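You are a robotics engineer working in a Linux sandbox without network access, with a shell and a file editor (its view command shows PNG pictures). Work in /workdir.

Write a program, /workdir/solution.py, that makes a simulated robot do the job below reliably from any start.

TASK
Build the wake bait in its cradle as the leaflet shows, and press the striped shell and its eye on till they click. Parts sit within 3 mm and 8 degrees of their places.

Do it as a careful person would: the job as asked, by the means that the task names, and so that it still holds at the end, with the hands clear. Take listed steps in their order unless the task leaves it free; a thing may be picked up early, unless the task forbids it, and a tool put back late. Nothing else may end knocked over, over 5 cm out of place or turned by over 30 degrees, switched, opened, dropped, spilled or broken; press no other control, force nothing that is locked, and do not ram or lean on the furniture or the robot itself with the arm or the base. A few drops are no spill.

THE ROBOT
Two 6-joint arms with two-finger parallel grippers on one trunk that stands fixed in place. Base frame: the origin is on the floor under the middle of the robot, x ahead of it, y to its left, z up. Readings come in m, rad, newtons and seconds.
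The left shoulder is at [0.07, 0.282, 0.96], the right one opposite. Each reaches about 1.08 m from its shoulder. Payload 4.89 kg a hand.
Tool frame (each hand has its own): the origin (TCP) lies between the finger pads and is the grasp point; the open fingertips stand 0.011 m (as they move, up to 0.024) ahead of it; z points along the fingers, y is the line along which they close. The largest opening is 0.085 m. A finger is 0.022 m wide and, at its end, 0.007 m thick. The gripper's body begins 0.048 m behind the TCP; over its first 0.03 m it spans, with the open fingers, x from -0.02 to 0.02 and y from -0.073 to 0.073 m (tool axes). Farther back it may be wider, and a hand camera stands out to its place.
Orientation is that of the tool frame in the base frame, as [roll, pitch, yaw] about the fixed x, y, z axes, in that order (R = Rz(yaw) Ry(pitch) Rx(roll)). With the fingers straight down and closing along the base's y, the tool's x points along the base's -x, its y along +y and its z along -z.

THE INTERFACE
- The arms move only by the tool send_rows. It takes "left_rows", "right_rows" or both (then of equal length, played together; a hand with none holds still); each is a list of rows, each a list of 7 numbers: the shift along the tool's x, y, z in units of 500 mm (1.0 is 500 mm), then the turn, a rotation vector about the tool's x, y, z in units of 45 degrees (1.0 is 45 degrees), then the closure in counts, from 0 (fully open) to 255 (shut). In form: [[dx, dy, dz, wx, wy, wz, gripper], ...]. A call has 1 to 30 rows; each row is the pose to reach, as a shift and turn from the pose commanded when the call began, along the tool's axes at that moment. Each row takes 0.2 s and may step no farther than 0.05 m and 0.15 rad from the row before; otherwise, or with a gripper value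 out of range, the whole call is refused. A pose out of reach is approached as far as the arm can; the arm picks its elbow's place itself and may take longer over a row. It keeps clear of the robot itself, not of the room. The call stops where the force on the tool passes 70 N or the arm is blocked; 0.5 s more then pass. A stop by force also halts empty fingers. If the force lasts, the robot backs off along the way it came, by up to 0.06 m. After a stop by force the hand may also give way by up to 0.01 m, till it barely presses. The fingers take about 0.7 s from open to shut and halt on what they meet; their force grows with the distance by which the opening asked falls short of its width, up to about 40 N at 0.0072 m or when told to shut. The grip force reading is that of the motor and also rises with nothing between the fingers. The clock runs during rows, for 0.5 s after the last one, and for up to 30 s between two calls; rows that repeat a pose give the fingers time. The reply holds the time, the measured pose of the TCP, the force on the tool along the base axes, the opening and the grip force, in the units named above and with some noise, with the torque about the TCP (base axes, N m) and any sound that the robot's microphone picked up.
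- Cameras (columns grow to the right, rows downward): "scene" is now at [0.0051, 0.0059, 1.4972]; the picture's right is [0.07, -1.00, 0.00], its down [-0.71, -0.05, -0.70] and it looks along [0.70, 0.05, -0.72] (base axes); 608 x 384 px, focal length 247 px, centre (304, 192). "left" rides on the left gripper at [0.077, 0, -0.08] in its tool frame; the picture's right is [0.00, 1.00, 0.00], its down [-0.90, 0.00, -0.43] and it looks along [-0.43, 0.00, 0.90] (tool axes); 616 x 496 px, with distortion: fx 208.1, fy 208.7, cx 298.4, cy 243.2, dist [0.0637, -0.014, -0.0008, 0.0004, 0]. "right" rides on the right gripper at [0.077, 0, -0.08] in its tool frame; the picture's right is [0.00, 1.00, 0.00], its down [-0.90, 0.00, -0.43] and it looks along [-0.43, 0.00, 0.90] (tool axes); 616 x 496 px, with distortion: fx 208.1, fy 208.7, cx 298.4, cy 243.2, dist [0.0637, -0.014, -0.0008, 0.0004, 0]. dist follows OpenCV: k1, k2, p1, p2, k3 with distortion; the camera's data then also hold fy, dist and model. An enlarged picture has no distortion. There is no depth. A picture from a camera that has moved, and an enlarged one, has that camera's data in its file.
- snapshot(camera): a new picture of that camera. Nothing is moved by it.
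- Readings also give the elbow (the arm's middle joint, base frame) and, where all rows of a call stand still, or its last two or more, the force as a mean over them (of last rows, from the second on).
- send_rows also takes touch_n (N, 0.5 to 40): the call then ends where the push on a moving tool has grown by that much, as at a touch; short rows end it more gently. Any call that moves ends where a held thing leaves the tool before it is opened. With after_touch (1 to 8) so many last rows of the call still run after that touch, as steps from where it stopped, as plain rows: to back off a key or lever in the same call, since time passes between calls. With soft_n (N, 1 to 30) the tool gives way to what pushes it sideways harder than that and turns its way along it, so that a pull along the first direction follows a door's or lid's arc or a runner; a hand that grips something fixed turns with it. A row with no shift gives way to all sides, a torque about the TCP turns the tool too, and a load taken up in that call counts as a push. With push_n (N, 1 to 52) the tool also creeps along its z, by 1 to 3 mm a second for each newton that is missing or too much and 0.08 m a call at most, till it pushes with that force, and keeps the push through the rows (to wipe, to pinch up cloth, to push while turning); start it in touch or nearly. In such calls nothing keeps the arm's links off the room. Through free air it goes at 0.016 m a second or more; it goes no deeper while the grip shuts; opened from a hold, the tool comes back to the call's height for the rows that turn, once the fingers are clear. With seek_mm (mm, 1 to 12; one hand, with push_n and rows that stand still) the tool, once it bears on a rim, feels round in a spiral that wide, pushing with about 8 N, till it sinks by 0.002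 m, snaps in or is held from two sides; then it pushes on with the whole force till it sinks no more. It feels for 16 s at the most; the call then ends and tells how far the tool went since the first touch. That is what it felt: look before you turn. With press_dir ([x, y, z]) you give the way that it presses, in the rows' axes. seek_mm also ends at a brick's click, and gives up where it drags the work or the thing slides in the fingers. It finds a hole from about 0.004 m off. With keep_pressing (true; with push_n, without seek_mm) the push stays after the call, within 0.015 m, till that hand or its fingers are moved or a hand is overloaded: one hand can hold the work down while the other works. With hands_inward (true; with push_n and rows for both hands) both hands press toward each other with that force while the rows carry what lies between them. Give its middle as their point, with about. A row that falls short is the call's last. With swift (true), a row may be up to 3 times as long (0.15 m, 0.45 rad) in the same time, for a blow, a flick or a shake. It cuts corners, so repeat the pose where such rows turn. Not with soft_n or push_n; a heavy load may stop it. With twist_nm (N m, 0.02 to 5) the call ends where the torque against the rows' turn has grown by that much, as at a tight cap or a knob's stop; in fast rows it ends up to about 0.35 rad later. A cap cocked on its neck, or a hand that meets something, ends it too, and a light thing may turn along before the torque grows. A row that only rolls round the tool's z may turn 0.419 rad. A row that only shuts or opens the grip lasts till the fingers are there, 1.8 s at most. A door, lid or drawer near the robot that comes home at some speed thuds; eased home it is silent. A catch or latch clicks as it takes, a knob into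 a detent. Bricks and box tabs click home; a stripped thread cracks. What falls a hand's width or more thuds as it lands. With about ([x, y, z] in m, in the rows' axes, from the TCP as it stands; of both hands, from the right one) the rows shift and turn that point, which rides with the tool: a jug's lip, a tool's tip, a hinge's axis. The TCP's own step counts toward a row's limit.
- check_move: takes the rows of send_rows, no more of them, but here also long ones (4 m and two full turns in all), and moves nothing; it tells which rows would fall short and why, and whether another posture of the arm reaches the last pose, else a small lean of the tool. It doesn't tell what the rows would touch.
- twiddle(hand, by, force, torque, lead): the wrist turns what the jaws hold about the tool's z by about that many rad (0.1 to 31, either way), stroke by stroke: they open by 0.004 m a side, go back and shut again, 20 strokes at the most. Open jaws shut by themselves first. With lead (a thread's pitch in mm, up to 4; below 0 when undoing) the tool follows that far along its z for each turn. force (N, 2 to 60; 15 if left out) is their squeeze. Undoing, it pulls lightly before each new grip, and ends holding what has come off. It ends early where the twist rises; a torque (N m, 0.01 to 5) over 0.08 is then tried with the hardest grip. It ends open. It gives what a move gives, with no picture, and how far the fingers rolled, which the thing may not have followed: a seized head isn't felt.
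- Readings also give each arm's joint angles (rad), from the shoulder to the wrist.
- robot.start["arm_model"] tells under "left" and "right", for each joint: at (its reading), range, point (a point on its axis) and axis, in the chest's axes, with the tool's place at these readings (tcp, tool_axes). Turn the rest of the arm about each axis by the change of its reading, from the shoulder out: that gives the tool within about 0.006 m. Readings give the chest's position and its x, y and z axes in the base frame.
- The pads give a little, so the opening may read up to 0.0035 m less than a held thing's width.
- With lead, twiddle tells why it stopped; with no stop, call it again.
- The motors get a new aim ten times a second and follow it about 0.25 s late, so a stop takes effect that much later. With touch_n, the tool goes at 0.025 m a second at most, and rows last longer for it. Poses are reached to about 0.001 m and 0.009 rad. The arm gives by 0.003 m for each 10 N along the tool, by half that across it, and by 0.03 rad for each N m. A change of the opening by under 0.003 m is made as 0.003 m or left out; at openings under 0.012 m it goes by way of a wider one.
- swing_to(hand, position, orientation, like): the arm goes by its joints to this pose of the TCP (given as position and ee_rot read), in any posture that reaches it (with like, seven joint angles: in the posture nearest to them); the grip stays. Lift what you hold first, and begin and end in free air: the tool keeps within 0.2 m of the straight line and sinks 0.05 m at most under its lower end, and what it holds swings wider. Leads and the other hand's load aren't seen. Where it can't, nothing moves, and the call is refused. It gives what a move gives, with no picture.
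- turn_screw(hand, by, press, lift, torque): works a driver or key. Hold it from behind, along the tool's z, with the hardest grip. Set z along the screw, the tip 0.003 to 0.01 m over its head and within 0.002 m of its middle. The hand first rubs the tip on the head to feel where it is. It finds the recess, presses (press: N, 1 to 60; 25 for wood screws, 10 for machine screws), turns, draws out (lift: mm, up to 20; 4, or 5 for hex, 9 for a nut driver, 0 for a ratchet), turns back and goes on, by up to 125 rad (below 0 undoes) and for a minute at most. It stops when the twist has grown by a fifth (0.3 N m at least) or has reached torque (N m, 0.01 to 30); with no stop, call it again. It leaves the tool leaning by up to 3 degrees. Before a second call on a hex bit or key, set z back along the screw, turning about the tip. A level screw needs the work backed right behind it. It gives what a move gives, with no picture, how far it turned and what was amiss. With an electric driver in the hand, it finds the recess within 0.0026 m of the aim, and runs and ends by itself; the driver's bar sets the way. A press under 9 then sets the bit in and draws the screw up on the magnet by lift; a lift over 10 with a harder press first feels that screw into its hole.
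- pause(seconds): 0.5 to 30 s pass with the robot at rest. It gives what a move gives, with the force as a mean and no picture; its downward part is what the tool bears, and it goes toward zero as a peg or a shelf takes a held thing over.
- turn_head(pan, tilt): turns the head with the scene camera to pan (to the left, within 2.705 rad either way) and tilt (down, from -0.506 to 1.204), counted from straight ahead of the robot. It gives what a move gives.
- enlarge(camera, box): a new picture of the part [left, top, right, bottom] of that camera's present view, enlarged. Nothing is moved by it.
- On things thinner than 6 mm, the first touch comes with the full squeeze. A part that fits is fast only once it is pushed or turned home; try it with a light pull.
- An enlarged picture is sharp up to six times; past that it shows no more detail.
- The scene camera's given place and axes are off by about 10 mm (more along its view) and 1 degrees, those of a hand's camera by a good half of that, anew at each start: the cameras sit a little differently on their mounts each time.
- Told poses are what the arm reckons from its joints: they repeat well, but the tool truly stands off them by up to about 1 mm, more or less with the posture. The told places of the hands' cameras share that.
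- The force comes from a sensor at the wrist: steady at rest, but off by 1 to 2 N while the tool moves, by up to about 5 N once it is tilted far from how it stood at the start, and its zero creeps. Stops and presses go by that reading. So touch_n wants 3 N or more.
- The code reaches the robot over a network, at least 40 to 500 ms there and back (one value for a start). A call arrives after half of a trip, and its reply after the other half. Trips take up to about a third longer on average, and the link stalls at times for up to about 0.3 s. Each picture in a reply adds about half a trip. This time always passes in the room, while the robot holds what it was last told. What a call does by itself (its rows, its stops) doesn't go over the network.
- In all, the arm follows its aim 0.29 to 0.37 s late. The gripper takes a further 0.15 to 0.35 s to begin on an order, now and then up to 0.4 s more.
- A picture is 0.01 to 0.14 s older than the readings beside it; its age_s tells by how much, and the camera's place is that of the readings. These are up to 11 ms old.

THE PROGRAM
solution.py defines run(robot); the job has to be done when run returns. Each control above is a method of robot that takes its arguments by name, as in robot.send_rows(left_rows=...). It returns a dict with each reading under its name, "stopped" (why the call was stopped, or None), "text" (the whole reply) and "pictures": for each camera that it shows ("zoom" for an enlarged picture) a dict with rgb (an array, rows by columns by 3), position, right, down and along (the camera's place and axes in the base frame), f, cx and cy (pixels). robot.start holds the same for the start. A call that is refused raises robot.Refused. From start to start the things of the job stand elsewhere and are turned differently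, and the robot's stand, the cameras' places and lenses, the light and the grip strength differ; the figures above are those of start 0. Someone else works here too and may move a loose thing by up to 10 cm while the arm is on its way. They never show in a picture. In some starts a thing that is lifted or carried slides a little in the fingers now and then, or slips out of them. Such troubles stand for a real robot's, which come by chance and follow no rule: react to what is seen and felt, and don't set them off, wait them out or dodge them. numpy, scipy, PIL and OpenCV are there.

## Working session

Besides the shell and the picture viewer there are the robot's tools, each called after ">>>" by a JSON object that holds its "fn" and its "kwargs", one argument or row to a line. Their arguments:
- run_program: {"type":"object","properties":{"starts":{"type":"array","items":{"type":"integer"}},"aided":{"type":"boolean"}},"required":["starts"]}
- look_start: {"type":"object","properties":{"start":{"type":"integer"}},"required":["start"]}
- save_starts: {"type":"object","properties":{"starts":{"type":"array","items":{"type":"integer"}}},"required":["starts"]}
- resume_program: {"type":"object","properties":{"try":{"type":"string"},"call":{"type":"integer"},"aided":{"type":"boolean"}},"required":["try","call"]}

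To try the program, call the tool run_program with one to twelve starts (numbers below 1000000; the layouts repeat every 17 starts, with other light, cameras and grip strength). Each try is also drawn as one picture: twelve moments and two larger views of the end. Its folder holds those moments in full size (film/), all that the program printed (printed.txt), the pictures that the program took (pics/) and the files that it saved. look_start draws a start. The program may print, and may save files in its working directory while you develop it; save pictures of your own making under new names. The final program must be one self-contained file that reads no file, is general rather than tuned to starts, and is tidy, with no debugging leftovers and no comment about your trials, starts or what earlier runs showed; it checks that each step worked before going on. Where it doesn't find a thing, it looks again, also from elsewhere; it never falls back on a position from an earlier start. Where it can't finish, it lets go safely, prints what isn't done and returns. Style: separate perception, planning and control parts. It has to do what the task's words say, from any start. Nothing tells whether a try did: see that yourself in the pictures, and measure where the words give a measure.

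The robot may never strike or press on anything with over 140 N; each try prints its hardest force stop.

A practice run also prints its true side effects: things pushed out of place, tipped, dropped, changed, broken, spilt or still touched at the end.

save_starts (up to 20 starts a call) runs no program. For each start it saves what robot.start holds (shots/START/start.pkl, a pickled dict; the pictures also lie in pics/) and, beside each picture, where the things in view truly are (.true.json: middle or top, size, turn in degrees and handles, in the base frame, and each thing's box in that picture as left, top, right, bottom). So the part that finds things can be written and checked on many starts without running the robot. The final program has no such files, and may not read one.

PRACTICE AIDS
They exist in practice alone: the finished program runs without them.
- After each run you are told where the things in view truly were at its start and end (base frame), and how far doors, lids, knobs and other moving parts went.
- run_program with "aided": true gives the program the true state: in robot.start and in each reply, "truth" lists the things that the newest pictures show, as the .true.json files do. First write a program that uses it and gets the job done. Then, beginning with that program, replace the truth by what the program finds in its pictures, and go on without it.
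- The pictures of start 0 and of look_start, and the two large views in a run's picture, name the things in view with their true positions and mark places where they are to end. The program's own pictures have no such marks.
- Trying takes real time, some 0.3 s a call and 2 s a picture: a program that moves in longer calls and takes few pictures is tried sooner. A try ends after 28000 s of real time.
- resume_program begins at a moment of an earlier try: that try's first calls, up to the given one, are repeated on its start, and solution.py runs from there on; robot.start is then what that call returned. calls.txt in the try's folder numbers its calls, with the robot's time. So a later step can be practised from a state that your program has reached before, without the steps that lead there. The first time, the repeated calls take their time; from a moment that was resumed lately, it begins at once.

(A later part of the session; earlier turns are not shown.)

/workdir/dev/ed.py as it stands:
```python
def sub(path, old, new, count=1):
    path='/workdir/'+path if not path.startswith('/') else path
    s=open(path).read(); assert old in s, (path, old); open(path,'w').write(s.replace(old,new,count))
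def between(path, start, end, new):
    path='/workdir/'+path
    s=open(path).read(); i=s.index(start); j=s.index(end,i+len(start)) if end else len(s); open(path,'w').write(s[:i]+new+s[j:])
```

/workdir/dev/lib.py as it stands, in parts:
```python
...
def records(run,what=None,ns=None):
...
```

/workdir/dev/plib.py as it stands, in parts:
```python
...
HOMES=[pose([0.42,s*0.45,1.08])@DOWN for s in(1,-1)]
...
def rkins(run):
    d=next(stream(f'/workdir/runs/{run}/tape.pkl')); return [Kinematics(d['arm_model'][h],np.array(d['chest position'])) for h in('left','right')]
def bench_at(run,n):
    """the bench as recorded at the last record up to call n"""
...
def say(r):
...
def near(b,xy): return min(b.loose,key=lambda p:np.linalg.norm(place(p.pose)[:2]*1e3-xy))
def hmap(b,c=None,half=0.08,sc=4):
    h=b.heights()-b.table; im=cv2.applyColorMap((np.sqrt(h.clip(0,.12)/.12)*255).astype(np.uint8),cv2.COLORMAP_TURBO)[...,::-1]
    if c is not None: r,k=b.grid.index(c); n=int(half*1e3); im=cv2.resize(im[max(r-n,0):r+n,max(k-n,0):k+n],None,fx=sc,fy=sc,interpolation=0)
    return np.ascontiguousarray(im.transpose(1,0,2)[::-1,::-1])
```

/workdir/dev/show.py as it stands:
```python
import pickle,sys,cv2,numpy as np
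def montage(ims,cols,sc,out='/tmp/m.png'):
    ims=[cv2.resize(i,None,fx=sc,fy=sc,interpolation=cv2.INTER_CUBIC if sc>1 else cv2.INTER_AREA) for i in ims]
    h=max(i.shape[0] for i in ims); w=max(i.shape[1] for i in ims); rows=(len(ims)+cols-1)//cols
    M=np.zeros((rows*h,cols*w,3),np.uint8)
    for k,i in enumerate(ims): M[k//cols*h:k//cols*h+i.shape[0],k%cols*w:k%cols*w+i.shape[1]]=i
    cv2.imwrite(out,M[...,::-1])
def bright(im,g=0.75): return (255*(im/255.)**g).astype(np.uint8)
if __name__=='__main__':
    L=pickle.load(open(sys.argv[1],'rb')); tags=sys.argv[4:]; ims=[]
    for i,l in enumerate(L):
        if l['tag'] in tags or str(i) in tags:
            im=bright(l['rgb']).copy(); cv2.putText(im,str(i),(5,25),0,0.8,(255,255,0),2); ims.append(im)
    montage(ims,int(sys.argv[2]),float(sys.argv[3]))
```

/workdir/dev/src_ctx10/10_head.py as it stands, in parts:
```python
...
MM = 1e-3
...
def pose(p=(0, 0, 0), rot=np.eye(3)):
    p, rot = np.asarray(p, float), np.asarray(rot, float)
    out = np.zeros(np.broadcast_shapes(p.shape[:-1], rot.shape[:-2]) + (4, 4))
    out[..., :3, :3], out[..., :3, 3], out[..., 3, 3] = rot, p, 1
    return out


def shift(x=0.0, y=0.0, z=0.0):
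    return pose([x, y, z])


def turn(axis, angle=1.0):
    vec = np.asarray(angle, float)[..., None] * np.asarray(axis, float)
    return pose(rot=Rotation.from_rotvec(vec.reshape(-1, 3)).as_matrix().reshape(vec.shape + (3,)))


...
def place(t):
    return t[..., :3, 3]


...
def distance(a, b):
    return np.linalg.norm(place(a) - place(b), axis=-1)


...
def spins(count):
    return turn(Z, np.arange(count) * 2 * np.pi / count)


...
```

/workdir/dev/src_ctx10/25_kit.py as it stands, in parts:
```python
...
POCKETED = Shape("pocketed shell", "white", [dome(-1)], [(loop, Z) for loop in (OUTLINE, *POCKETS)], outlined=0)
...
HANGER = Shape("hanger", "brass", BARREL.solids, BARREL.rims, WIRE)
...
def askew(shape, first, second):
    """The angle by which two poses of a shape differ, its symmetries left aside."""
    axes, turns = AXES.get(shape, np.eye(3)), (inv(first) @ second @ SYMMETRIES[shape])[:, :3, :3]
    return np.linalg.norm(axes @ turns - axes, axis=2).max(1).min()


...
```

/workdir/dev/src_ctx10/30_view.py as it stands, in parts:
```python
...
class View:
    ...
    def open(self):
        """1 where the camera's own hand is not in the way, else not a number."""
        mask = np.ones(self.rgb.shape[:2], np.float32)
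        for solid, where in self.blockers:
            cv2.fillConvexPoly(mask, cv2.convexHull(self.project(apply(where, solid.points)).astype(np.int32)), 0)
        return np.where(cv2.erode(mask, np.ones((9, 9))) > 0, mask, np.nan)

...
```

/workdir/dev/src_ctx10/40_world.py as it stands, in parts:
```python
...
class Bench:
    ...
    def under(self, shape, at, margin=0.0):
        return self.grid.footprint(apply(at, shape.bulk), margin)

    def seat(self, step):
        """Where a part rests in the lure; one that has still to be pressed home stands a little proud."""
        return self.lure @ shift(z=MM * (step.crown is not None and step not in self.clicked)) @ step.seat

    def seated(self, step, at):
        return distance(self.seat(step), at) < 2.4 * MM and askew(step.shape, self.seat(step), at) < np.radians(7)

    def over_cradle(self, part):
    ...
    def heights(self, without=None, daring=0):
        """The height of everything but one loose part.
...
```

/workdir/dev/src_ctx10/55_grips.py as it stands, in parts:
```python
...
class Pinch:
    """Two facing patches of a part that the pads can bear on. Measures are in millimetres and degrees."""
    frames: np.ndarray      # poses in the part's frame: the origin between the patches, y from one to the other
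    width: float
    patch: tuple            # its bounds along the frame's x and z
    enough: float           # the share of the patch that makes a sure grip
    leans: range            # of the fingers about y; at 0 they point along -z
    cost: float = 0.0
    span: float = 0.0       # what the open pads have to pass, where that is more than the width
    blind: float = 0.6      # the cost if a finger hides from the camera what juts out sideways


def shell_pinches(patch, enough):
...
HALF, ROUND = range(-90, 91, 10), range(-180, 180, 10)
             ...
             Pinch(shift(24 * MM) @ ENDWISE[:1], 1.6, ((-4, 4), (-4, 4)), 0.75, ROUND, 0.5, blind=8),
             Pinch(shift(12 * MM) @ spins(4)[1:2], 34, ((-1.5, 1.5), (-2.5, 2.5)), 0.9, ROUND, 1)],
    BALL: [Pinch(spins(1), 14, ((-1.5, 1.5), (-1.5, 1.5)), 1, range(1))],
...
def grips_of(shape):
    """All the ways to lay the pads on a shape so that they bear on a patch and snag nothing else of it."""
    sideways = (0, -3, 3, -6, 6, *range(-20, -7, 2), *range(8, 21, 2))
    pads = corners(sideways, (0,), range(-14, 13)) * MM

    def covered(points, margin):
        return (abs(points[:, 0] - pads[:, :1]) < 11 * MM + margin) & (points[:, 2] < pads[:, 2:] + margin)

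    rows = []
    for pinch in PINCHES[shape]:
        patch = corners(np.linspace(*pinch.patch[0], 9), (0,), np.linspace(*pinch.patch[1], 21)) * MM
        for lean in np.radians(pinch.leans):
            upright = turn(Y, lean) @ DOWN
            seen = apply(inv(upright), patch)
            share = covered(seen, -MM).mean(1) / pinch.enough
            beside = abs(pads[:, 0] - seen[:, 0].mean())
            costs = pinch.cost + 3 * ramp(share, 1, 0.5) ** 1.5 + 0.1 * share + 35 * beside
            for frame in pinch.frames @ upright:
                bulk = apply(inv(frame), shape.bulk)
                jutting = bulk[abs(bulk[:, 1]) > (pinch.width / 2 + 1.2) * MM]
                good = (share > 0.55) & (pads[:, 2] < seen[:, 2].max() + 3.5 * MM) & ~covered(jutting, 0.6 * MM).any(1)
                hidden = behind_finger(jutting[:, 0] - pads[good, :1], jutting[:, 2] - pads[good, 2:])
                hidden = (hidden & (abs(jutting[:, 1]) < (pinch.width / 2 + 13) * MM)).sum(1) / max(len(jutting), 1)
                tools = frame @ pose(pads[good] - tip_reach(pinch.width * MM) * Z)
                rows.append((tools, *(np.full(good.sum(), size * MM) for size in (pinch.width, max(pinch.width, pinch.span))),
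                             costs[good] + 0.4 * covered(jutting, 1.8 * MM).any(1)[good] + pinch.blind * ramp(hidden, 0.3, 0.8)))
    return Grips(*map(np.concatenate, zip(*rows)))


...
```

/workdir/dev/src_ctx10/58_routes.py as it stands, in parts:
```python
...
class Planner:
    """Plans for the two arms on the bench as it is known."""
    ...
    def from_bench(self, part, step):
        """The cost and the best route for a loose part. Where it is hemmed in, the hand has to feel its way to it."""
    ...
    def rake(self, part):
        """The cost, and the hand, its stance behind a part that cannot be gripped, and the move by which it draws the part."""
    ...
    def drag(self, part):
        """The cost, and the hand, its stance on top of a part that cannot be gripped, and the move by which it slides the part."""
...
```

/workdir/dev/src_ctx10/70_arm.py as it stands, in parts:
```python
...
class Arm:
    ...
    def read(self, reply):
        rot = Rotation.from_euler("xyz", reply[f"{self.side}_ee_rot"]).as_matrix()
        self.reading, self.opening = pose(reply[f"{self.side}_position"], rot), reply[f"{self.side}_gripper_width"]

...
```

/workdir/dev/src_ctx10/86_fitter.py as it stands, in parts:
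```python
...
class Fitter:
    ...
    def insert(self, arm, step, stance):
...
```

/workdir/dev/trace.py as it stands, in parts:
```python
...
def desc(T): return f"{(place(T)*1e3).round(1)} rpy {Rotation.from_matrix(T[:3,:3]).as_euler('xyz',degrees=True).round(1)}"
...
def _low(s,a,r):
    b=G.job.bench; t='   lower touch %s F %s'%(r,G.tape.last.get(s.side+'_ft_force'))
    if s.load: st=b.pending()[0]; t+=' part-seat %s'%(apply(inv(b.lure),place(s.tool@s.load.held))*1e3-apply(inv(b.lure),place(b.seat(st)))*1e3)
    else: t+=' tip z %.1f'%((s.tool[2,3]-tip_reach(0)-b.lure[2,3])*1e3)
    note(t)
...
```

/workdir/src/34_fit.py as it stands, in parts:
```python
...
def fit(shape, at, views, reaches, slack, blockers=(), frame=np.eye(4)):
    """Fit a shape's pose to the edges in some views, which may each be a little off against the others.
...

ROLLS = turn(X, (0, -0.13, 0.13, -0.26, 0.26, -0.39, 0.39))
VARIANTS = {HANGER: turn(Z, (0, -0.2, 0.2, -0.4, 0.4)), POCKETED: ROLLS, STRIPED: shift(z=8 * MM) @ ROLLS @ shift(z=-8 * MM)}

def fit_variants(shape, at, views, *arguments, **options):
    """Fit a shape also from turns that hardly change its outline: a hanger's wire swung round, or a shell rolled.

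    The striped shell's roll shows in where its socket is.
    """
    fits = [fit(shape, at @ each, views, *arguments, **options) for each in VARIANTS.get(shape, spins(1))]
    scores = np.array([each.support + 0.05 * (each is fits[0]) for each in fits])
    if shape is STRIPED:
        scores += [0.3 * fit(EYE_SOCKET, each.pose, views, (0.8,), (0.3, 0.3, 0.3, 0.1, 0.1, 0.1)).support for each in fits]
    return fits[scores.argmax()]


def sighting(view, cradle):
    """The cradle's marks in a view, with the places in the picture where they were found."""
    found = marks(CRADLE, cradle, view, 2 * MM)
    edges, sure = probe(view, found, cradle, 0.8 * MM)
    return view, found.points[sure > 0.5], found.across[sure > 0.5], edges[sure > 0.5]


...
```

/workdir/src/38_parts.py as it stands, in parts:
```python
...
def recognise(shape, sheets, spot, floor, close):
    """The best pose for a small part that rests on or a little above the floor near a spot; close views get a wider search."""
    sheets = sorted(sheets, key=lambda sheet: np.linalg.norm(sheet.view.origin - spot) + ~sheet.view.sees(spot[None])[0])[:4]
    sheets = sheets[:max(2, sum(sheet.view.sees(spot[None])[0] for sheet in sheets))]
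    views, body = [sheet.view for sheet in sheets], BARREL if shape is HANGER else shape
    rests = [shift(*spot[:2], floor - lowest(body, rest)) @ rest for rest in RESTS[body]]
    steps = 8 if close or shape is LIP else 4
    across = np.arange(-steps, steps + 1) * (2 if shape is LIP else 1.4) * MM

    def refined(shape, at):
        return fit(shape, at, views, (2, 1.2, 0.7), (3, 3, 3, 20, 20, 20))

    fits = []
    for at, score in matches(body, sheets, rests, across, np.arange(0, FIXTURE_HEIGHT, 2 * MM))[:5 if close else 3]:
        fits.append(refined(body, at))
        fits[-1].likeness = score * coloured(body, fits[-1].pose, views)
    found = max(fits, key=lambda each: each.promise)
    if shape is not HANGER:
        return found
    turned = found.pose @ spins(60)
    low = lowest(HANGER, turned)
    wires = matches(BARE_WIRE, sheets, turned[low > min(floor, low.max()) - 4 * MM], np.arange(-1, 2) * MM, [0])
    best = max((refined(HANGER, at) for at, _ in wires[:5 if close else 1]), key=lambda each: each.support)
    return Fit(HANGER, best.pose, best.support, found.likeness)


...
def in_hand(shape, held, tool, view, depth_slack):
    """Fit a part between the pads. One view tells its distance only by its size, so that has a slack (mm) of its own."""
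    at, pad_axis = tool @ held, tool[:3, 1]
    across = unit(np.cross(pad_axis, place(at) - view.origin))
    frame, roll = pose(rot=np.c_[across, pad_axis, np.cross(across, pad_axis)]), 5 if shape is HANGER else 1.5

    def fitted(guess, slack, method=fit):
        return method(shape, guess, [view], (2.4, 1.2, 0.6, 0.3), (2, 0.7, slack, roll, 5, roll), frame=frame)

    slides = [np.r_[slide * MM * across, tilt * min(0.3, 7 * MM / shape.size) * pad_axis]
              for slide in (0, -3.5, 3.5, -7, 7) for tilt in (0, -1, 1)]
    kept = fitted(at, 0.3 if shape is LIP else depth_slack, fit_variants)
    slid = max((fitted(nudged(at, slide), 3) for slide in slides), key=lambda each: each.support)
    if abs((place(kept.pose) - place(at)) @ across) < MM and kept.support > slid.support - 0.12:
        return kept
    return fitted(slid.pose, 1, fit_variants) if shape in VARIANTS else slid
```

View /tmp/m.png

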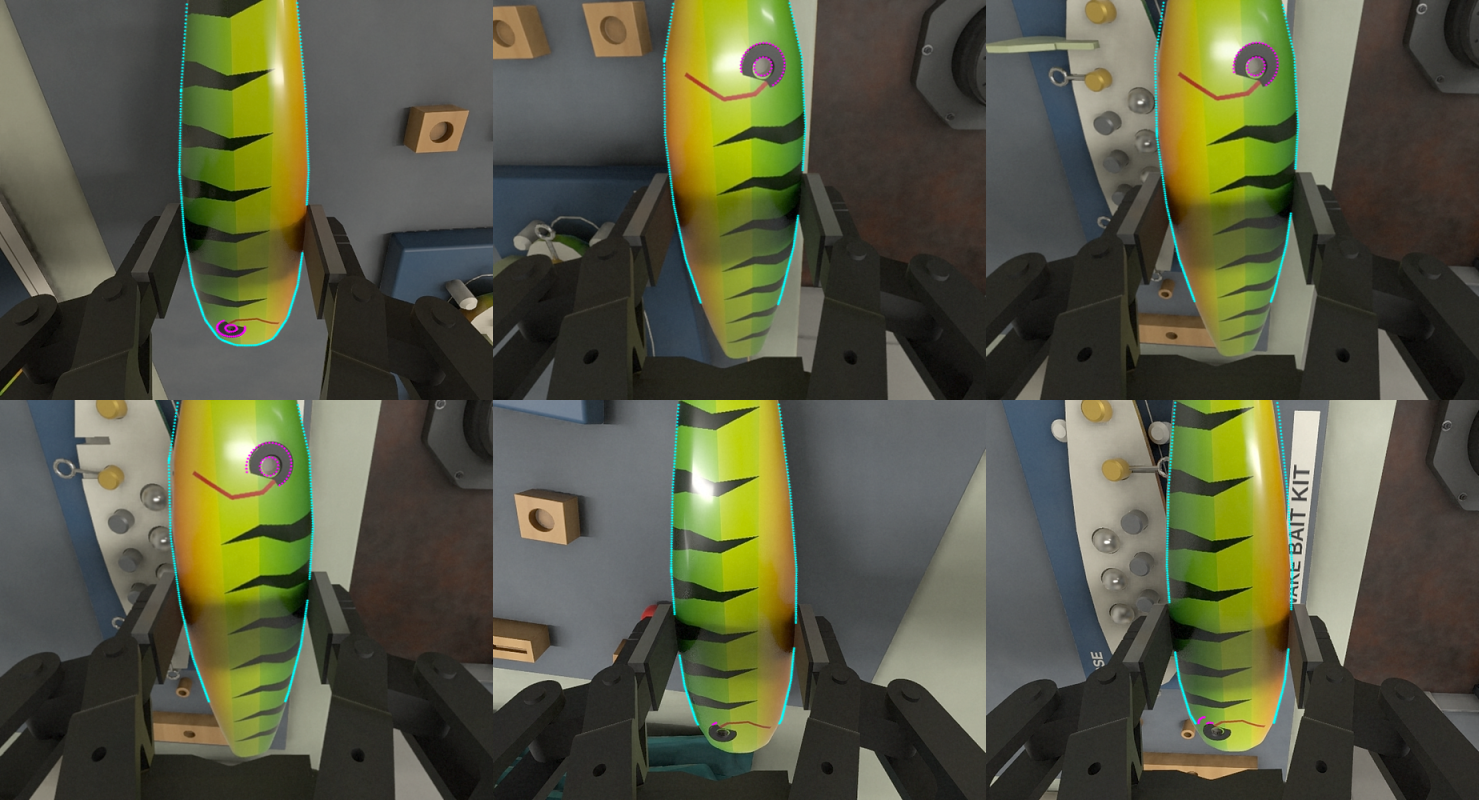

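```bash
cd /workdir; for r in runs/02[789]_start*; do echo "$r: $(awk '/insert .*shell>/{f=1} /BUILT|!!|find_again/{f=0} f&&/lower/{printf "%s ", $0}' $r/trace.txt | sed 's/\[ *[0-9]* *[0-9]*\] *lower touch//g; s/part-seat//g; s/  */ /g' | cut -c1-400)"; done; sed -n 351,412p runs/030_start3/trace.txt | cut -c1-200
cat > /tmp/a.py <<'E'
exec(open('/workdir/dev/lib.py').read())
ims=[]
for r in records('030_start3',['sits']):
    if r['shape'] is POCKETED and r['n']>600: ims=[bright(v.rgb) for v in r['views']]; print(r['n']); break
montage(ims,3,0.8)
E
python3 /tmp/a.py
```

```text
runs/027_start0: 
runs/027_start10:  True F [0.8, -0.8, 1.7] [-0.03 -0.57 0.49] True F [-0.5, 0.2, 0.4] [-0.25 0.04 3.69] True F [-1.1, -0.6, 0.4] [ 0.34 -0.17 7.37] True F [-0.7, 0.2, 0.8] [-0.77 0.81 3.57] True F [-0.6, 0.2, 0.4] [ 1.01 -0.04 8.07] False F [-1.6, -0.3, 2.5] [-1.57 -0.3 0.47] 
runs/027_start2:  True F [0.0, -0.1, 0.9] [0.37 0.33 0.47] False F [-0.6, -0.7, 3.4] [ 0.27 0.49 -0.31] 
runs/027_start3: 
runs/027_start4:  True F [0.2, -0.3, 0.6] [-0.06 -0.18 0.42] 
runs/027_start5: 
runs/028_start0:  True F [-0.6, 0.0, 1.2] [ 0.39 -0.37 0.39] True F [0.8, -0.7, 1.2] [0.57 0.17 5.56] True F [1.0, -0.7, 1.6] [0.28 0.38 5.55] False F [1.1, -1.1, 2.6] [-0.78 0.09 -0.73] 
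runs/028_start3:  True F [0.3, -0.4, 0.4] [0.12 0.25 0.46] 
runs/028_start4:  True F [-0.1, -0.2, 0.8] [-0.46 -0.07 0.74] True F [0.9, 0.2, 1.4] [-0.18 -0.19 -0.65] 
runs/028_start5:  True F [0.3, 0.4, 0.5] [-0.32 0.09 0.52] 
runs/028_start7:  True F [0.5, -0.1, 0.5] [-0.39 0.43 0.74] False F [-0.3, -0.1, 3.6] [ 0.08 0.11 -1.13] 
runs/028_start8:  True F [0.5, -0.1, 1.3] [0.23 0.81 1.63] True F [-0.3, 0.0, 0.6] [-0.14 -0.1 -0.22] 
runs/029_start11:  True F [0.3, -0.6, 1.2] [-0.38 0. 0.51] 
runs/029_start12:  True F [-0.1, 0.5, -0.7] [-0.11 0.25 0.51] True F [0.8, 0.3, -0.4] [-0.01 0.41 0.4 ] 
runs/029_start3:  True F [0.2, -0.3, 1.3] [ 0.18 -0.09 0.64] 
runs/029_start5:  True F [-0.1, -0.1, 0.4] [-0.03 0.55 0.55] True F [0.0, 0.3, 1.1] [150.14 120.44 -40.02] True F [-0.8, 0.7, 1.7] [-0.67 0.28 4.15] True F [-0.5, 1.3, 1.6] [-0.03 0.66 4.05] True F [-0.7, 1.0, 1.4] [-0.64 0.24 1.18] 
runs/029_start6:  True F [0.1, -0.6, 0.6] [-0.05 0.41 0.34] False F [0.0, 0.1, 2.2] [ 0.44 0.13 -0.05] 
runs/029_start9:  True F [-0.3, -0.2, 0.6] [0.07 0.13 0.6 ] False F [0.9, -0.2, 5.1] [ 0.06 0.1 -0.02] 
[ 566   132]    in hand striped shell 0.85 [-9.3 -0.3 22.2] rpy [-176.4   -0.1  179.9] change [-0.29 -0.33 -0.81] [-0.1  0.1 -0.1] TRUE e8.7 t15
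[ 566   132]    plan from_hand 0 route[L put(lean 0/-2 yaw 90 w53 o57)]
[ 566   132] insert left <striped shell> (lean 0/-2 yaw 90 w53 o57)
[ 568   132]    in hand striped shell 0.81 [-9.5 -0.3 22.2] rpy [-176.1   -0.2  180. ] change [-0.2  -0.    0.02] [-0.3  0.1  0. ] TRUE e8.7 t13
[ 569   132]    fit refit_base pocketed shell 0.97 moved [ 0.9 -0.8  0.3] rpy [ 0.6 -0.1  0.1] 
[ 573   132]    lower touch True F [-0.1, 0.1, -0.4] part-seat [0.26 0.53 3.61]
[ 576   132]    lower touch True F [0.2, 0.0, 1.0] part-seat [-0.76 -0.84  3.1 ]
[ 581   132]    lower touch True F [0.6, 0.1, 0.5] part-seat [-0.17 -0.02  3.3 ]
[ 584   132]    lower touch True F [0.5, 0.0, 0.6] part-seat [-1.18  0.3   3.3 ]
[ 587   132]    lower touch True F [0.4, -1.0, 0.2] part-seat [0.72 0.27 3.1 ]
[ 590   132]    lower touch True F [1.2, -0.1, 0.3] part-seat [-0.6  -0.71  2.9 ]
[ 593   132]    lower touch True F [0.2, 0.1, -0.5] part-seat [0.08 1.31 6.21]
[ 596   132]    lower touch True F [1.2, -2.7, -0.4] part-seat [ 0.69 -0.37  3.5 ]
[ 599   132]    lower touch True F [0.3, 0.2, 0.5] part-seat [-0.46  0.58  3.3 ]
[ 602   132]    lower touch True F [-0.3, 0.2, 0.5] part-seat [-2.68  0.01  7.49]
[ 606   132]    lower touch True F [0.0, -0.3, -0.3] part-seat [ 1.93 -0.36  5.2 ]
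[ 609   132]    lower touch True F [0.2, 0.1, 0.2] part-seat [ 0.18 -0.53  2.89]
[ 613   132]    lower touch True F [0.2, -0.4, 0.3] part-seat [-0.08  1.23  5.82]
[ 615   132] !! insert Trouble the striped shell does not go in
[ 615   132]    plan from_hand 0 route[L put(lean 0/-3 yaw 90 w53 o57)]
[ 615   132] insert left <striped shell> (lean 0/-3 yaw 90 w53 o57)
[ 617   133]    in hand striped shell 0.80 [-9.5 -0.4 22. ] rpy [-176.    -0.1  180. ] change [-0.01 -0.03 -0.18] [-0.1 -0.1  0. ] TRUE e8.5 t14
[ 618   133]    fit refit_base pocketed shell 0.98 moved [ 0.  -1.3  0.6] rpy [-2.5 -0.   0.4] 
[ 621   133]    lower touch True F [0.2, -0.2, 1.4] part-seat [ 0.13 -0.14  4.76]
[ 624   133]    lower touch True F [0.1, -0.1, 1.6] part-seat [-0.87  0.06  4.65]
[ 627   133]    lower touch True F [-0.1, -0.4, 0.0] part-seat [0.04 0.19 4.07]
[ 630   133]    lower touch True F [0.2, 0.5, 0.4] part-seat [-1.1  -0.36  3.36]
[ 633   133]    lower touch True F [-0.1, -0.3, 0.9] part-seat [ 1.63 -0.37  8.26]
[ 637   133]    lower touch True F [0.7, -0.1, 1.0] part-seat [-0.67 -0.94  3.5 ]
[ 641   133]    lower touch True F [0.6, 0.2, 0.5] part-seat [ 0.32 -0.14  3.34]
[ 647   133]    lower touch True F [0.1, 0.0, 0.8] part-seat [-0.02 -1.14  3.4 ]
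[ 653   133]    lower touch True F [-0.1, 0.5, 1.4] part-seat [-1.01  0.82  7.29]
[ 656   133]    lower touch True F [-0.2, 0.0, 0.2] part-seat [-1.92 -0.23  8.7 ]
[ 659   133]    lower touch True F [0.7, -0.1, 0.6] part-seat [ 2.09 -0.31  8.74]
[ 664   133]    lower touch True F [-0.3, 0.1, 0.7] part-seat [ 0.21 -1.58  8.77]
[ 667   133]    lower touch True F [0.2, 0.2, 1.1] part-seat [-0.57  0.94  6.77]
[ 669   133] !! insert Trouble the striped shell does not go in
[ 669   134]    plan from_hand 0 route[L]
[ 669   134] set_down left
[ 671   134]    lower touch True F [0.2, -0.4, -0.7] part-seat [ -97.3  -123.36  -32.83]
[ 672   134]    jaws 58.8 -> 58.3
[ 673   134] find_again striped shell@[844. -41. 757.]
[ 680   135]    fit confirm striped shell 0.42 moved [-0.6  0.4 -2.7] rpy [0.3 0.6 0.3] 
[ 680   135]    large striped shell 0.92 [842.7 -42.  749.9] rpy [-3.6 -0.1 90.9]
[ 680   135] inspect
[ 686   136]    fit sits pocketed shell 0.44 moved [ 0.  -1.   0.1] rpy [-1.3 -0.2  0.7] 
[ 686   136]    fit sits hanger 0.53 moved [-0.2  0.4  1. ] rpy [ 0.3 -1.   1.4] TRUE e2.9 t12
[ 686   136]    fit sits hanger 0.40 moved [-0.1  0.   0.9] rpy [ 0.5  0.2 -0.2] TRUE e6.2 t163
[ 686   137]    fit sits hanger 0.52 moved [-0.1  0.4  0.3] rpy [-0.2 -3.   1.4] TRUE e1.6 t168
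[ 686   137]    fit sits hanger 0.59 moved [-0.1  0.9 -0.4] rpy [-0.3 -2.   8.9] TRUE e1.6 t14
[ 686   137]    fit sits slug 0.79 moved [-0.1 -0.2  2.2] rpy [-2.7  0.7  0.2] TRUE e2.3 t12
[ 686   137]    fit sits slug 0.68 moved [ 0.1 -0.2  1.6] rpy [-2.2  0.1 -0.1] TRUE e1.3 t12
[ 686   137]    fit sits slug 0.81 moved [0.1 0.4 1.5] rpy [-3.3  0.1 -0.1] TRUE e1.6 t168
[ 686   137]    fit sits ball 0.93 moved [ 0.3 -1.  -0.5] rpy [ 0.   0.  -0.1] TRUE e1.2 t84
[ 686   137]    fit sits ball 0.91 moved [ 0.3 -1.1 -0.9] rpy [-0.   0.1 -0.3] TRUE e1.0 t110
[ 686   137]    fit sits ball 0.74 moved [-0.  -0.4 -0.8] rpy [-0.   0.  -0.1] TRUE e1.2 t83
[ 686   137]    fit sits lip 0.14 moved [ 0.1 -0.5 -0.1] rpy [-0.   1.9  1.2] false
[ 686   137] find_again hanger@[728.   8. 784.]
[ 692   138]    fit confirm hanger 0.54 moved [-0.3  0.4  1.8] rpy [ 2.2 -1.4 -3.3] TRUE e5.1 t163
[ 692   139]    close [728.   8. 784.] hanger 0.31/0.47=0.146 [731.4   8.  799.7] rpy [-2.9 36.  -9.4] TRUE e2.0 t163
[ 692   139] take_stock
[ 723   143]    large cradle 0.77 [714.6  52.5 763.7] rpy [-0.1 -0.  90.6]
686
```

View /tmp/m.png

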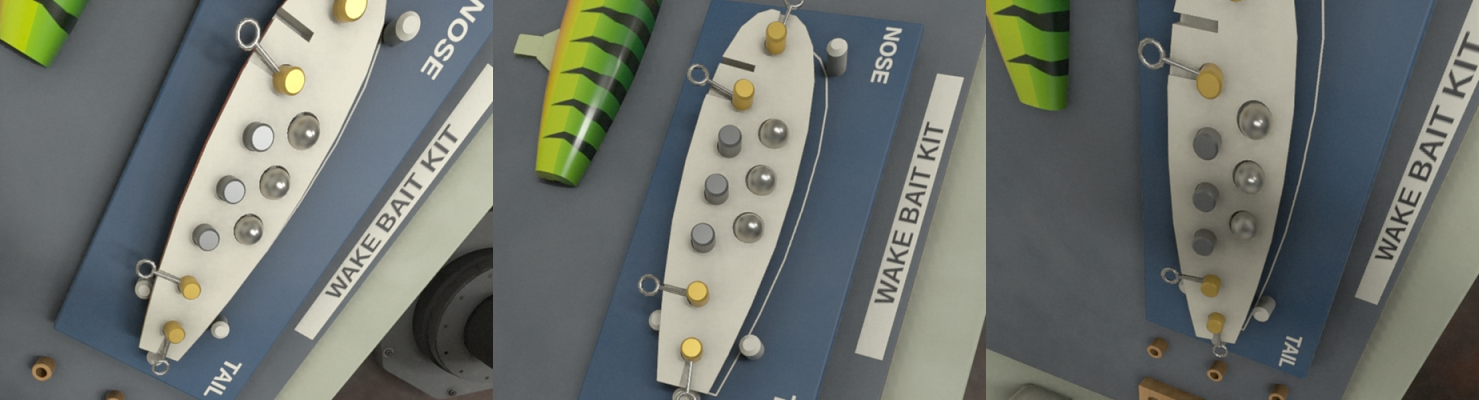

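```bash
cd /workdir; cp dev/src_ctx10/36_bench.py src/36_bench.py; python3 - <<'E'
import sys; sys.path.insert(0,'/workdir/dev')
from ed import *
between('src/34_fit.py','ROLLS = turn(','def sighting(','''def refit(shape, at, *arguments, **options):
    """Fit a part near its last pose. A hanger's barrel and its empty groove fit without the wire, so that is also tried beside."""
    turns = turn(Z, (0, -0.2, 0.2, -0.4, 0.4) if shape is HANGER else (0,))
    fits = [fit(shape, at @ each, *arguments, **options) for each in turns]
    return max(fits, key=lambda each: each.support + 0.05 * (each is fits[0]))


''')
s=open('/workdir/src/38_parts.py').read().replace('fit_variants','refit').replace('if shape in VARIANTS else','if shape is HANGER else'); open('/workdir/src/38_parts.py','w').write(s)
sub('src/82_survey.py','fit_variants','refit')
sub('src/40_world.py','''        return distance(self.seat(step), at) < 2.4 * MM and askew(step.shape, self.seat(step), at) < np.radians(7)
''','''        return distance(self.seat(step), at) < 2.4 * MM and askew(step.shape, self.seat(step), at) < np.radians(6.5)

    def lies_flat(self, part):
        """Whether a part has the bare board under all of it."""
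        return (abs(self.heights(part)[self.under(part.shape, part.pose)] - self.board[2, 3]) > MM).mean() < 0.02
''')
E
grep -h "fit sits hanger" runs/02[789]_start*/trace.txt | sed 's/.*hanger//; s/[][]/ /g' | awk '{printf "%s(%s,%s,%s) ", $1,$7,$8,$9}'; echo; awk '/BUILT front belly hanger/{f=1} f{print; c++} c>110{exit}' runs/029_start11/trace.txt | cut -c1-200
```

```text
0.88(0.1,-0.9,-0.5) 0.98(-0.1,0.9,-1.7) 0.98(-0.4,1.2,0.1) 0.77(0.3,0.5,-0.3) 0.79(0.9,0.1,-0.7) 0.85(0.3,-1.,-1.4) 0.82(-0.4,-0.9,0.8) 0.79(-0.6,-0.4,-1.) 0.89(1.4,0.5,1.4) 0.75(0.3,0.3,-0.1) 0.85(0.4,-0.1,0.1) 0.90(0.5,-0.4,-0.4) 0.80(0.7,1.3,0.) 0.79(-0.1,-2.9,-0.4) 0.84(-0.1,-3.,0.8) 0.85(-1.7,-0.8,-1.3) 0.91(0.1,0.5,-0.) 0.78(0.2,-0.3,-0.2) 0.74(0.1,-0.1,1.7) 0.71(0.3,-0.5,0.2) 0.99(-0.9,1.,0.5) 0.90(0.1,0.2,-0.3) 0.87(-0.2,0.1,-0.1) 0.93(0.5,0.,-0.7) 0.88(-0.1,-1.,0.1) 0.89(-0.6,0.1,-0.4) 0.86(-1.1,-0.2,0.) 0.82(-0.5,-0.2,-1.) 0.88(-1.2,0.2,0.6) 0.94(0.1,-0.2,0.2) 0.50(-0.6,-0.9,0.) 0.86(0.1,0.,-0.2) 0.88(-0.1,0.3,0.4) 0.77(0.1,-0.,1.8) 1.00(1.3,-1.,-0.1) 0.89(0.6,0.,-0.9) 0.82(-0.1,-1.3,1.3) 0.88(-0.4,-1.1,1.6) 0.91(-0.6,-0.4,-0.3) 0.85(0.5,0.5,0.1) 0.71(0.7,-0.3,0.6) 0.79(-0.1,-0.2,0.9) 0.87(0.3,-0.3,-0.1) 0.86(-0.4,-0.2,0.3) 0.96(0.6,1.1,-0.6) 0.73(-0.4,0.3,-0.6) 0.89(0.3,-0.4,0.4) 0.79(0.6,-0.3,0.) 0.81(-0.1,-0.8,0.1) 0.85(0.7,-0.9,-0.7) 0.82(-0.5,-0.4,0.6) 0.89(0.5,-0.8,-2.) 0.83(-0.3,2.5,-1.3) 0.78(0.4,-1.3,-1.) 0.89(1.,-0.6,-0.8) 0.79(0.5,-0.,-0.1) 0.92(1.,-1.1,-0.9) 0.82(0.5,-1.1,-1.1) 0.79(-0.7,-0.1,-0.9) 0.85(0.,-0.1,1.) 0.83(0.8,0.7,0.9) 0.95(-0.1,1.3,0.4) 0.91(0.,-0.1,0.2) 0.77(-0.1,0.6,-0.3) 0.98(0.2,1.2,0.1) 0.93(0.2,-0.4,0.1) 0.83(0.6,0.1,0.1) 0.88(0.5,-0.9,-0.2) 0.82(0.3,-0.8,1.1) 0.77(-0.3,-0.5,-0.6) 0.88(-0.1,0.4,-1.6) 0.93(0.,-0.,-0.9) 0.92(0.1,-0.2,-1.3) 0.83(0.7,-0.,-1.)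 0.92(-1.2,-0.3,-1.9) 0.93(0.6,0.1,-0.9) 0.80(-0.6,-0.1,0.6) 0.82(0.9,0.2,-0.7) 0.91(-1.,-0.4,-1.9) 0.90(0.2,0.2,-0.6) 0.85(-0.6,0.,0.9) 0.78(0.8,0.1,-1.1) 0.91(-1.4,-0.3,-1.7) 0.90(0.4,0.1,-0.6) 0.86(-0.8,-0.1,1.) 0.80(0.7,0.,-0.9) 0.93(-1.,-0.3,-1.7) 0.93(0.2,0.,-0.7) 0.89(-0.5,0.,0.9) 0.82(0.5,0.1,-0.9) 0.92(-1.1,-0.3,-1.7) 0.91(0.5,0.1,-0.7) 0.86(-0.6,0.,0.9) 0.87(0.5,0.,-0.8) 0.92(-1.1,-0.4,-1.9) 0.92(0.5,0.1,-0.8) 0.88(-0.7,-0.,0.9) 0.83(0.5,0.1,-0.8) 0.83(-0.3,0.5,-0.1) 0.76(-0.1,0.1,0.5) 0.97(-0.4,1.2,0.1) 0.77(-0.1,-0.1,1.5) 0.89(0.7,-0.1,-0.4) 0.84(-0.2,-1.4,0.5) 0.87(-0.5,-1.5,0.2) 0.82(-0.6,-0.5,0.6) 0.90(0.4,-0.,-0.) 0.66(0.3,0.4,0.5) 0.80(-0.1,-0.8,0.2) 0.83(0.6,1.2,9.5) 0.86(0.7,0.,0.1) 0.82(-0.,-1.1,3.) 0.87(-0.4,-1.,0.5) 0.85(-0.5,-4.8,-8.9) 0.76(-1.,-0.,0.3) 0.85(-0.1,-1.,0.4) 0.94(-0.4,1.5,0.2) 0.83(0.6,-0.8,-0.1) 0.90(0.3,-0.,0.1) 0.87(0.2,-1.4,0.9) 0.90(-0.1,-0.9,0.6) 0.85(-0.6,-0.5,-0.7) 
[ 224   110] BUILT front belly hanger
[ 224   110]    plan from_bench hanger@[ 715. -128.  758.] (0.21 route[L pick(lean 0/0 yaw 64 w10 o21) put(lean 2/0 yaw 179 w10 o14)])
[ 224   110] pick left hanger@[ 715. -128.  758.] (lean 0/0 yaw 64 w10 o21)
[ 225   110]    jaws 21.0 -> 20.9
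[ 227   111]    fit approach hanger 0.92 moved [-0.68 -0.28  0.47] TRUE e0.9 t0
[ 230   111]    jaws 4.5 -> 9.9
[ 232   111]    in hand hanger 0.96 [-0.3  0.3 26.2] rpy [ 179.4    0.4 -179.3] change [-0.1   0.31 -0.13] [ 0.6 -0.4  0.7] TRUE e1.4 t1
[ 232   111]    plan from_hand 0 route[L put(lean 2/0 yaw -179 w10 o14)]
[ 232   111] insert left <rear belly hanger> (lean 2/0 yaw -179 w10 o14)
[ 235   112]    in hand hanger 0.98 [-0.1  0.2 26.2] rpy [ 179.2   -0.5 -174.9] change [ 0.27 -0.08  0.03] [0.2 0.9 4.5] TRUE e1.1 t3
[ 236   112]    fit refit_base pocketed shell 0.99 moved [ 0.7 -0.1  0.3] rpy [ 1.3 -0.1 -0. ] 
[ 240   112]    lower touch False F [0.6, -0.7, 0.9] part-seat [ 0.03 -0.46 -0.13]
[ 241   112]    jaws 14.0 -> 14.3
[ 243   112]    fit sits hanger 0.95 moved [0.2 0.1 0.2] rpy [-0.1  1.3  0.4] TRUE e1.2 t2
[ 243   112] BUILT rear belly hanger
[ 243   114]    plan from_bench hanger@[ 828. -220.  746.] (8.56 route[R pick(lean 29/0 yaw 82 w34 o45)])
[ 243   114] pick right hanger@[ 828. -220.  746.] (lean 29/0 yaw 82 w34 o45)
[ 244   114]    jaws 45.0 -> 45.1
[ 248   114]    fit approach hanger 0.92 moved [ 0.03 -0.01  0.16] TRUE e1.4 t90
[ 251   114]    jaws 27.3 -> 27.5
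[ 252   114]    jaws 45.0 -> 45.1
[ 254   114] !! pick Trouble the right hand closed on nothing
[ 254   114] find_again hanger@[ 828. -220.  746.]
[ 261   115]    fit confirm hanger 0.50 moved [ 2.1 -0.5  0.7] rpy [ 1.1 -6.2 -1.2] TRUE e1.9 t90
[ 261   116]    close [ 828. -220.  746.] hanger 0.50/0.93=0.468 [ 830.8 -221.4  745.2] rpy [-89.7   0.3 -20.9] TRUE e1.0 t90
[ 261   121]    plan from_bench hanger@[ 831. -221.  746.] (17.24 route[R pick(lean 29/0 yaw 69 w34 o40)])
[ 261   122]    plan rake hanger@[ 831. -221.  746.] (inf None)
[ 261   122] pick right hanger@[ 831. -221.  746.] (lean 29/0 yaw 69 w34 o40)
[ 262   122]    jaws 40.0 -> 40.5
[ 264   123]    fit approach hanger 0.85 moved [-0.19 -0.09 -0.08] TRUE e0.9 t90
[ 266   123]    touched [ 0.06  0.14 49.09]
[ 267   123] !! pick Trouble something is in the way of the right hand
[ 267   123] find_again hanger@[ 831. -222.  746.]
[ 274   124]    fit confirm hanger 0.91 moved [0.2 0.2 0.2] rpy [ 0.2 -0.6 -0.2] TRUE e1.2 t90
[ 274   129]    plan from_bench hanger@[ 831. -221.  746.] (18.74 route[R pick(lean 29/0 yaw 69 w34 o40)])
[ 274   130]    plan rake hanger@[ 831. -221.  746.] (inf None)
[ 274   130] pick right hanger@[ 831. -221.  746.] (lean 29/0 yaw 69 w34 o40)
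[ 275   130]    jaws 40.0 -> 40.0
[ 277   130]    fit approach hanger 0.86 moved [-0.1  -0.16 -0.04] TRUE e1.1 t90
[ 279   130]    touched [ 0.34  1.09 47.19]
[ 280   130] !! pick Trouble something is in the way of the right hand
[ 280   130] find_again hanger@[ 831. -222.  746.]
[ 287   131]    fit confirm hanger 0.91 moved [-0.   0.4  0.1] rpy [ 0.2 -0.6 -0.2] TRUE e1.0 t90
[ 287   136]    plan from_bench hanger@[ 831. -221.  746.] (19.60 route[R pick(lean 0/14 yaw -110 w10 o21)])
[ 287   137]    plan rake hanger@[ 831. -221.  746.] (inf None)
[ 287   137] pick right hanger@[ 831. -221.  746.] (lean 0/14 yaw -110 w10 o21)
[ 288   137]    jaws 21.0 -> 20.9
[ 291   138]    fit approach hanger 0.94 moved [-0.46  0.51 -0.06] TRUE e1.0 t90
[ 294   138]    jaws 4.5 -> 4.0
[ 295   138]    jaws 21.0 -> 20.9
[ 297   138] !! pick Trouble the right hand closed on nothing
[ 297   138] find_again hanger@[ 830. -221.  746.]
[ 305   139]    fit confirm hanger 0.86 moved [2.2 0.4 0.3] rpy [-0.5  0.3  1.6] TRUE e0.7 t90
[ 305   144]    plan from_bench hanger@[ 832. -221.  746.] (20.10 route[R pick(lean 0/-14 yaw 68 w10 o21)])
[ 305   145]    plan rake hanger@[ 832. -221.  746.] (inf None)
[ 305   145] pick right hanger@[ 832. -221.  746.] (lean 0/-14 yaw 68 w10 o21)
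[ 306   145]    jaws 21.0 -> 21.1
[ 308   145]    fit approach hanger 0.83 moved [ 0.16 -0.36  0.03] TRUE e1.2 t90
[ 311   145]    jaws 4.5 -> 0.0
[ 312   145]    jaws 21.0 -> 20.9
[ 314   145] !! pick Trouble the right hand closed on nothing
[ 314   145] find_again hanger@[ 833. -222.  746.]
[ 321   146]    fit confirm hanger 0.91 moved [2.7 0.5 0.4] rpy [ 0.1 -0.9  0.8] TRUE e1.6 t90
[ 321   151]    plan from_bench hanger@[ 835. -222.  746.] (21.21 route[R pick(lean 29/0 yaw 69 w34 o40)])
[ 321   151]    plan rake hanger@[ 835. -222.  746.] (inf None)
[ 321   151] pick right hanger@[ 835. -222.  746.] (lean 29/0 yaw 69 w34 o40)
[ 322   152]    jaws 40.0 -> 40.0
[ 324   152]    fit approach hanger 0.86 moved [-0.18 -0.09 -0.07] TRUE e1.4 t90
[ 326   152]    touched [ 0.08 -0.23 49.36]
[ 327   152] !! pick Trouble something is in the way of the right hand
[ 327   152] find_again hanger@[ 835. -223.  746.]
[ 334   153]    fit confirm hanger 0.90 moved [0.2 0.5 0.3] rpy [-0.  -0.8 -0.5] TRUE e1.7 t90
[ 334   157]    plan from_bench hanger@[ 835. -222.  746.] (21.60 route[R pick(lean 0/14 yaw -110 w10 o16)])
[ 334   158]    plan rake hanger@[ 835. -222.  746.] (inf None)
[ 334   158] pick right hanger@[ 835. -222.  746.] (lean 0/14 yaw -110 w10 o16)
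[ 335   158]    jaws 16.0 -> 16.5
[ 338   158]    fit approach hanger 0.92 moved [-0.29  0.28 -0.06] TRUE e1.5 t90
[ 341   158]    jaws 4.5 -> 0.0
[ 342   158]    jaws 16.0 -> 16.1
[ 344   158] !! pick Trouble the right hand closed on nothing
[ 344   158] find_again hanger@[ 835. -222.  746.]
[ 352   159]    fit confirm hanger 0.86 moved [2.1 0.3 0.3] rpy [-0.3  0.2  1.7] TRUE e0.5 t90
[ 352   163]    plan from_bench hanger@[ 837. -222.  746.] (22.29 route[R pick(lean 0/-14 yaw 68 w10 o16)])
[ 352   164]    plan rake hanger@[ 837. -222.  746.] (inf None)
[ 352   164] pick right hanger@[ 837. -222.  746.] (lean 0/-14 yaw 68 w10 o16)
[ 353   164]    jaws 16.0 -> 16.5
[ 355   165]    fit approach hanger 0.69 moved [ 0.2  -0.58  0.08] TRUE e1.2 t90
[ 358   165]    jaws 4.5 -> 0.0
[ 359   165]    jaws 16.0 -> 16.1
[ 361   165] !! pick Trouble the right hand closed on nothing
[ 361   165] find_again hanger@[ 837. -223.  746.]
[ 368   166]    fit confirm hanger 0.48 moved [1.3 0.7 1.2] rpy [-2.4  0.1  0.5] TRUE e0.9 t90
[ 368   167]    close [ 837. -223.  746.] hanger 0.51/0.93=0.475 [ 840.7 -223.3  745.2] rpy [-89.9  -0.1 -20.2] TRUE e1.1 t90
[ 368   172]    plan from_bench hanger@[ 841. -223.  746.] (22.41 route[R pick(lean 29/0 yaw 69 w34 o45)])
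[ 368   173]    plan rake hanger@[ 841. -223.  746.] (inf None)
[ 368   173] pick right hanger@[ 841. -223.  746.] (lean 29/0 yaw 69 w34 o45)
[ 369   173]    jaws 45.0 -> 45.1
[ 371   173]    fit approach hanger 0.88 moved [-0.26 -0.33 -0.04] TRUE e1.3 t90
[ 373   173]    touched [ 0.6   0.25 45.87]
[ 374   173] !! pick Trouble something is in the way of the right hand
[ 374   173] find_again hanger@[ 840. -224.  746.]
[ 381   174]    fit confirm hanger 0.92 moved [0.1 0.5 0.4] rpy [ 0.4 -0.6  0.2] TRUE e1.1 t90
[ 381   179]    plan from_bench hanger@[ 841. -223.  746.] (22.51 route[R pick(lean 0/14 yaw -110 w10 o16)])
[ 381   180]    plan rake hanger@[ 841. -223.  746.] (inf None)
[ 381   180] pick right hanger@[ 841. -223.  746.] (lean 0/14 yaw -110 w10 o16)
[ 382   180]    jaws 16.0 -> 16.1
[ 385   180]    fit approach hanger 0.94 moved [-0.29  0.09 -0.01] TRUE e1.0 t90
[ 388   180]    STOPPED stopped in row 2 (right hand): the held thing left the tool; the commanded pose is now the measured one
[ 389   180] !! pick Slip a part slipped out of the right hand
[ 389   180] write_off right
[ 389   180] find_again hanger@[ 840. -223.  746.]
```

```bash
cd /workdir; python3 - <<'E'
import sys; sys.path.insert(0,'/workdir/dev')
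from ed import *
sub('src/55_grips.py','''    blind: float = 0.6      # the cost if a finger hides from the camera what juts out sideways
''','''    blind: float = 0.6      # the cost if a finger hides from the camera what juts out sideways
    least: float = 0.55     # the fraction of that share which still makes a grip at all
''')
sub('src/55_grips.py','Pinch(shift(12 * MM) @ spins(4)[1:2], 34, ((-1.5, 1.5), (-2.5, 2.5)), 0.9, ROUND, 1)]','Pinch(shift(12 * MM) @ spins(4)[1::2], 34, ((-2, 2), (-3, 3)), 0.9, ROUND, 1, least=0.9)]')
sub('src/55_grips.py','good = (share > 0.55)','good = (share > pinch.least)')
E
cat > /tmp/a.py <<'E'
exec(open('/workdir/dev/plib.py').read())
run='029_start11'
ims=[]
for n in (243,261):
    b=bench_at(run,n+1 if n==243 else n+3); p=near(b,(828,-220)); print(desc(p.pose),b.board[:2,3])
    P=Planner(rkins(run),HOMES,b); t=time.time()
    c,r=P.from_bench(p,STEP['tail hanger']); print(c,say(r),time.time()-t)
    c,d=P.drag(p); print('drag',c,d and (d[0],desc(d[1].tool),d[2]*1e3),time.time()-t)
    c,d=P.rake(p); print('rake',c,d and (d[0],desc(d[1].tool),d[2]*1e3),time.time()-t)
ims.append(hmap(b,place(p.pose),0.1,3))
for r in records(run,['close'],[261]): ims+=[bright(v.rgb) for v in r['views']]
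for r in records(run,['approach'],[248,264]): ims+=[bright(v.rgb) for v in r['views']]
montage([cv2.resize(i,(616,496)) for i in ims],3,0.8)
E
python3 /tmp/a.py
```

```text
[ 828.2 -220.4  745.7] rpy [90.   0.2 -7.7] [0.8  0.07]
12.029358038021144 R w34 lean -9/0 yaw -97 o40 u6 v3 LIFT 4.0655598640441895
drag 2.245555374099643 (1, '[ 828.  -222.3  776.9] rpy [-180.   -20.   -97.7]', array([14.,  0.,  0.])) 10.901737213134766
rake inf None 11.857290029525757
[ 830.8 -221.4  745.7] rpy [-90.    0.2 -20.9] [0.8  0.07]
19.60012811227798 R w10 lean 0/14 yaw -110 o20 u3 v-0 LIFT 4.256239652633667
drag 2.8199801715847532 (1, '[ 831.1 -223.3  776.9] rpy [180.  -20.  -80.9]', array([50.  ,  0.01,  0.  ])) 6.624423503875732
rake inf None 7.621912956237793
```

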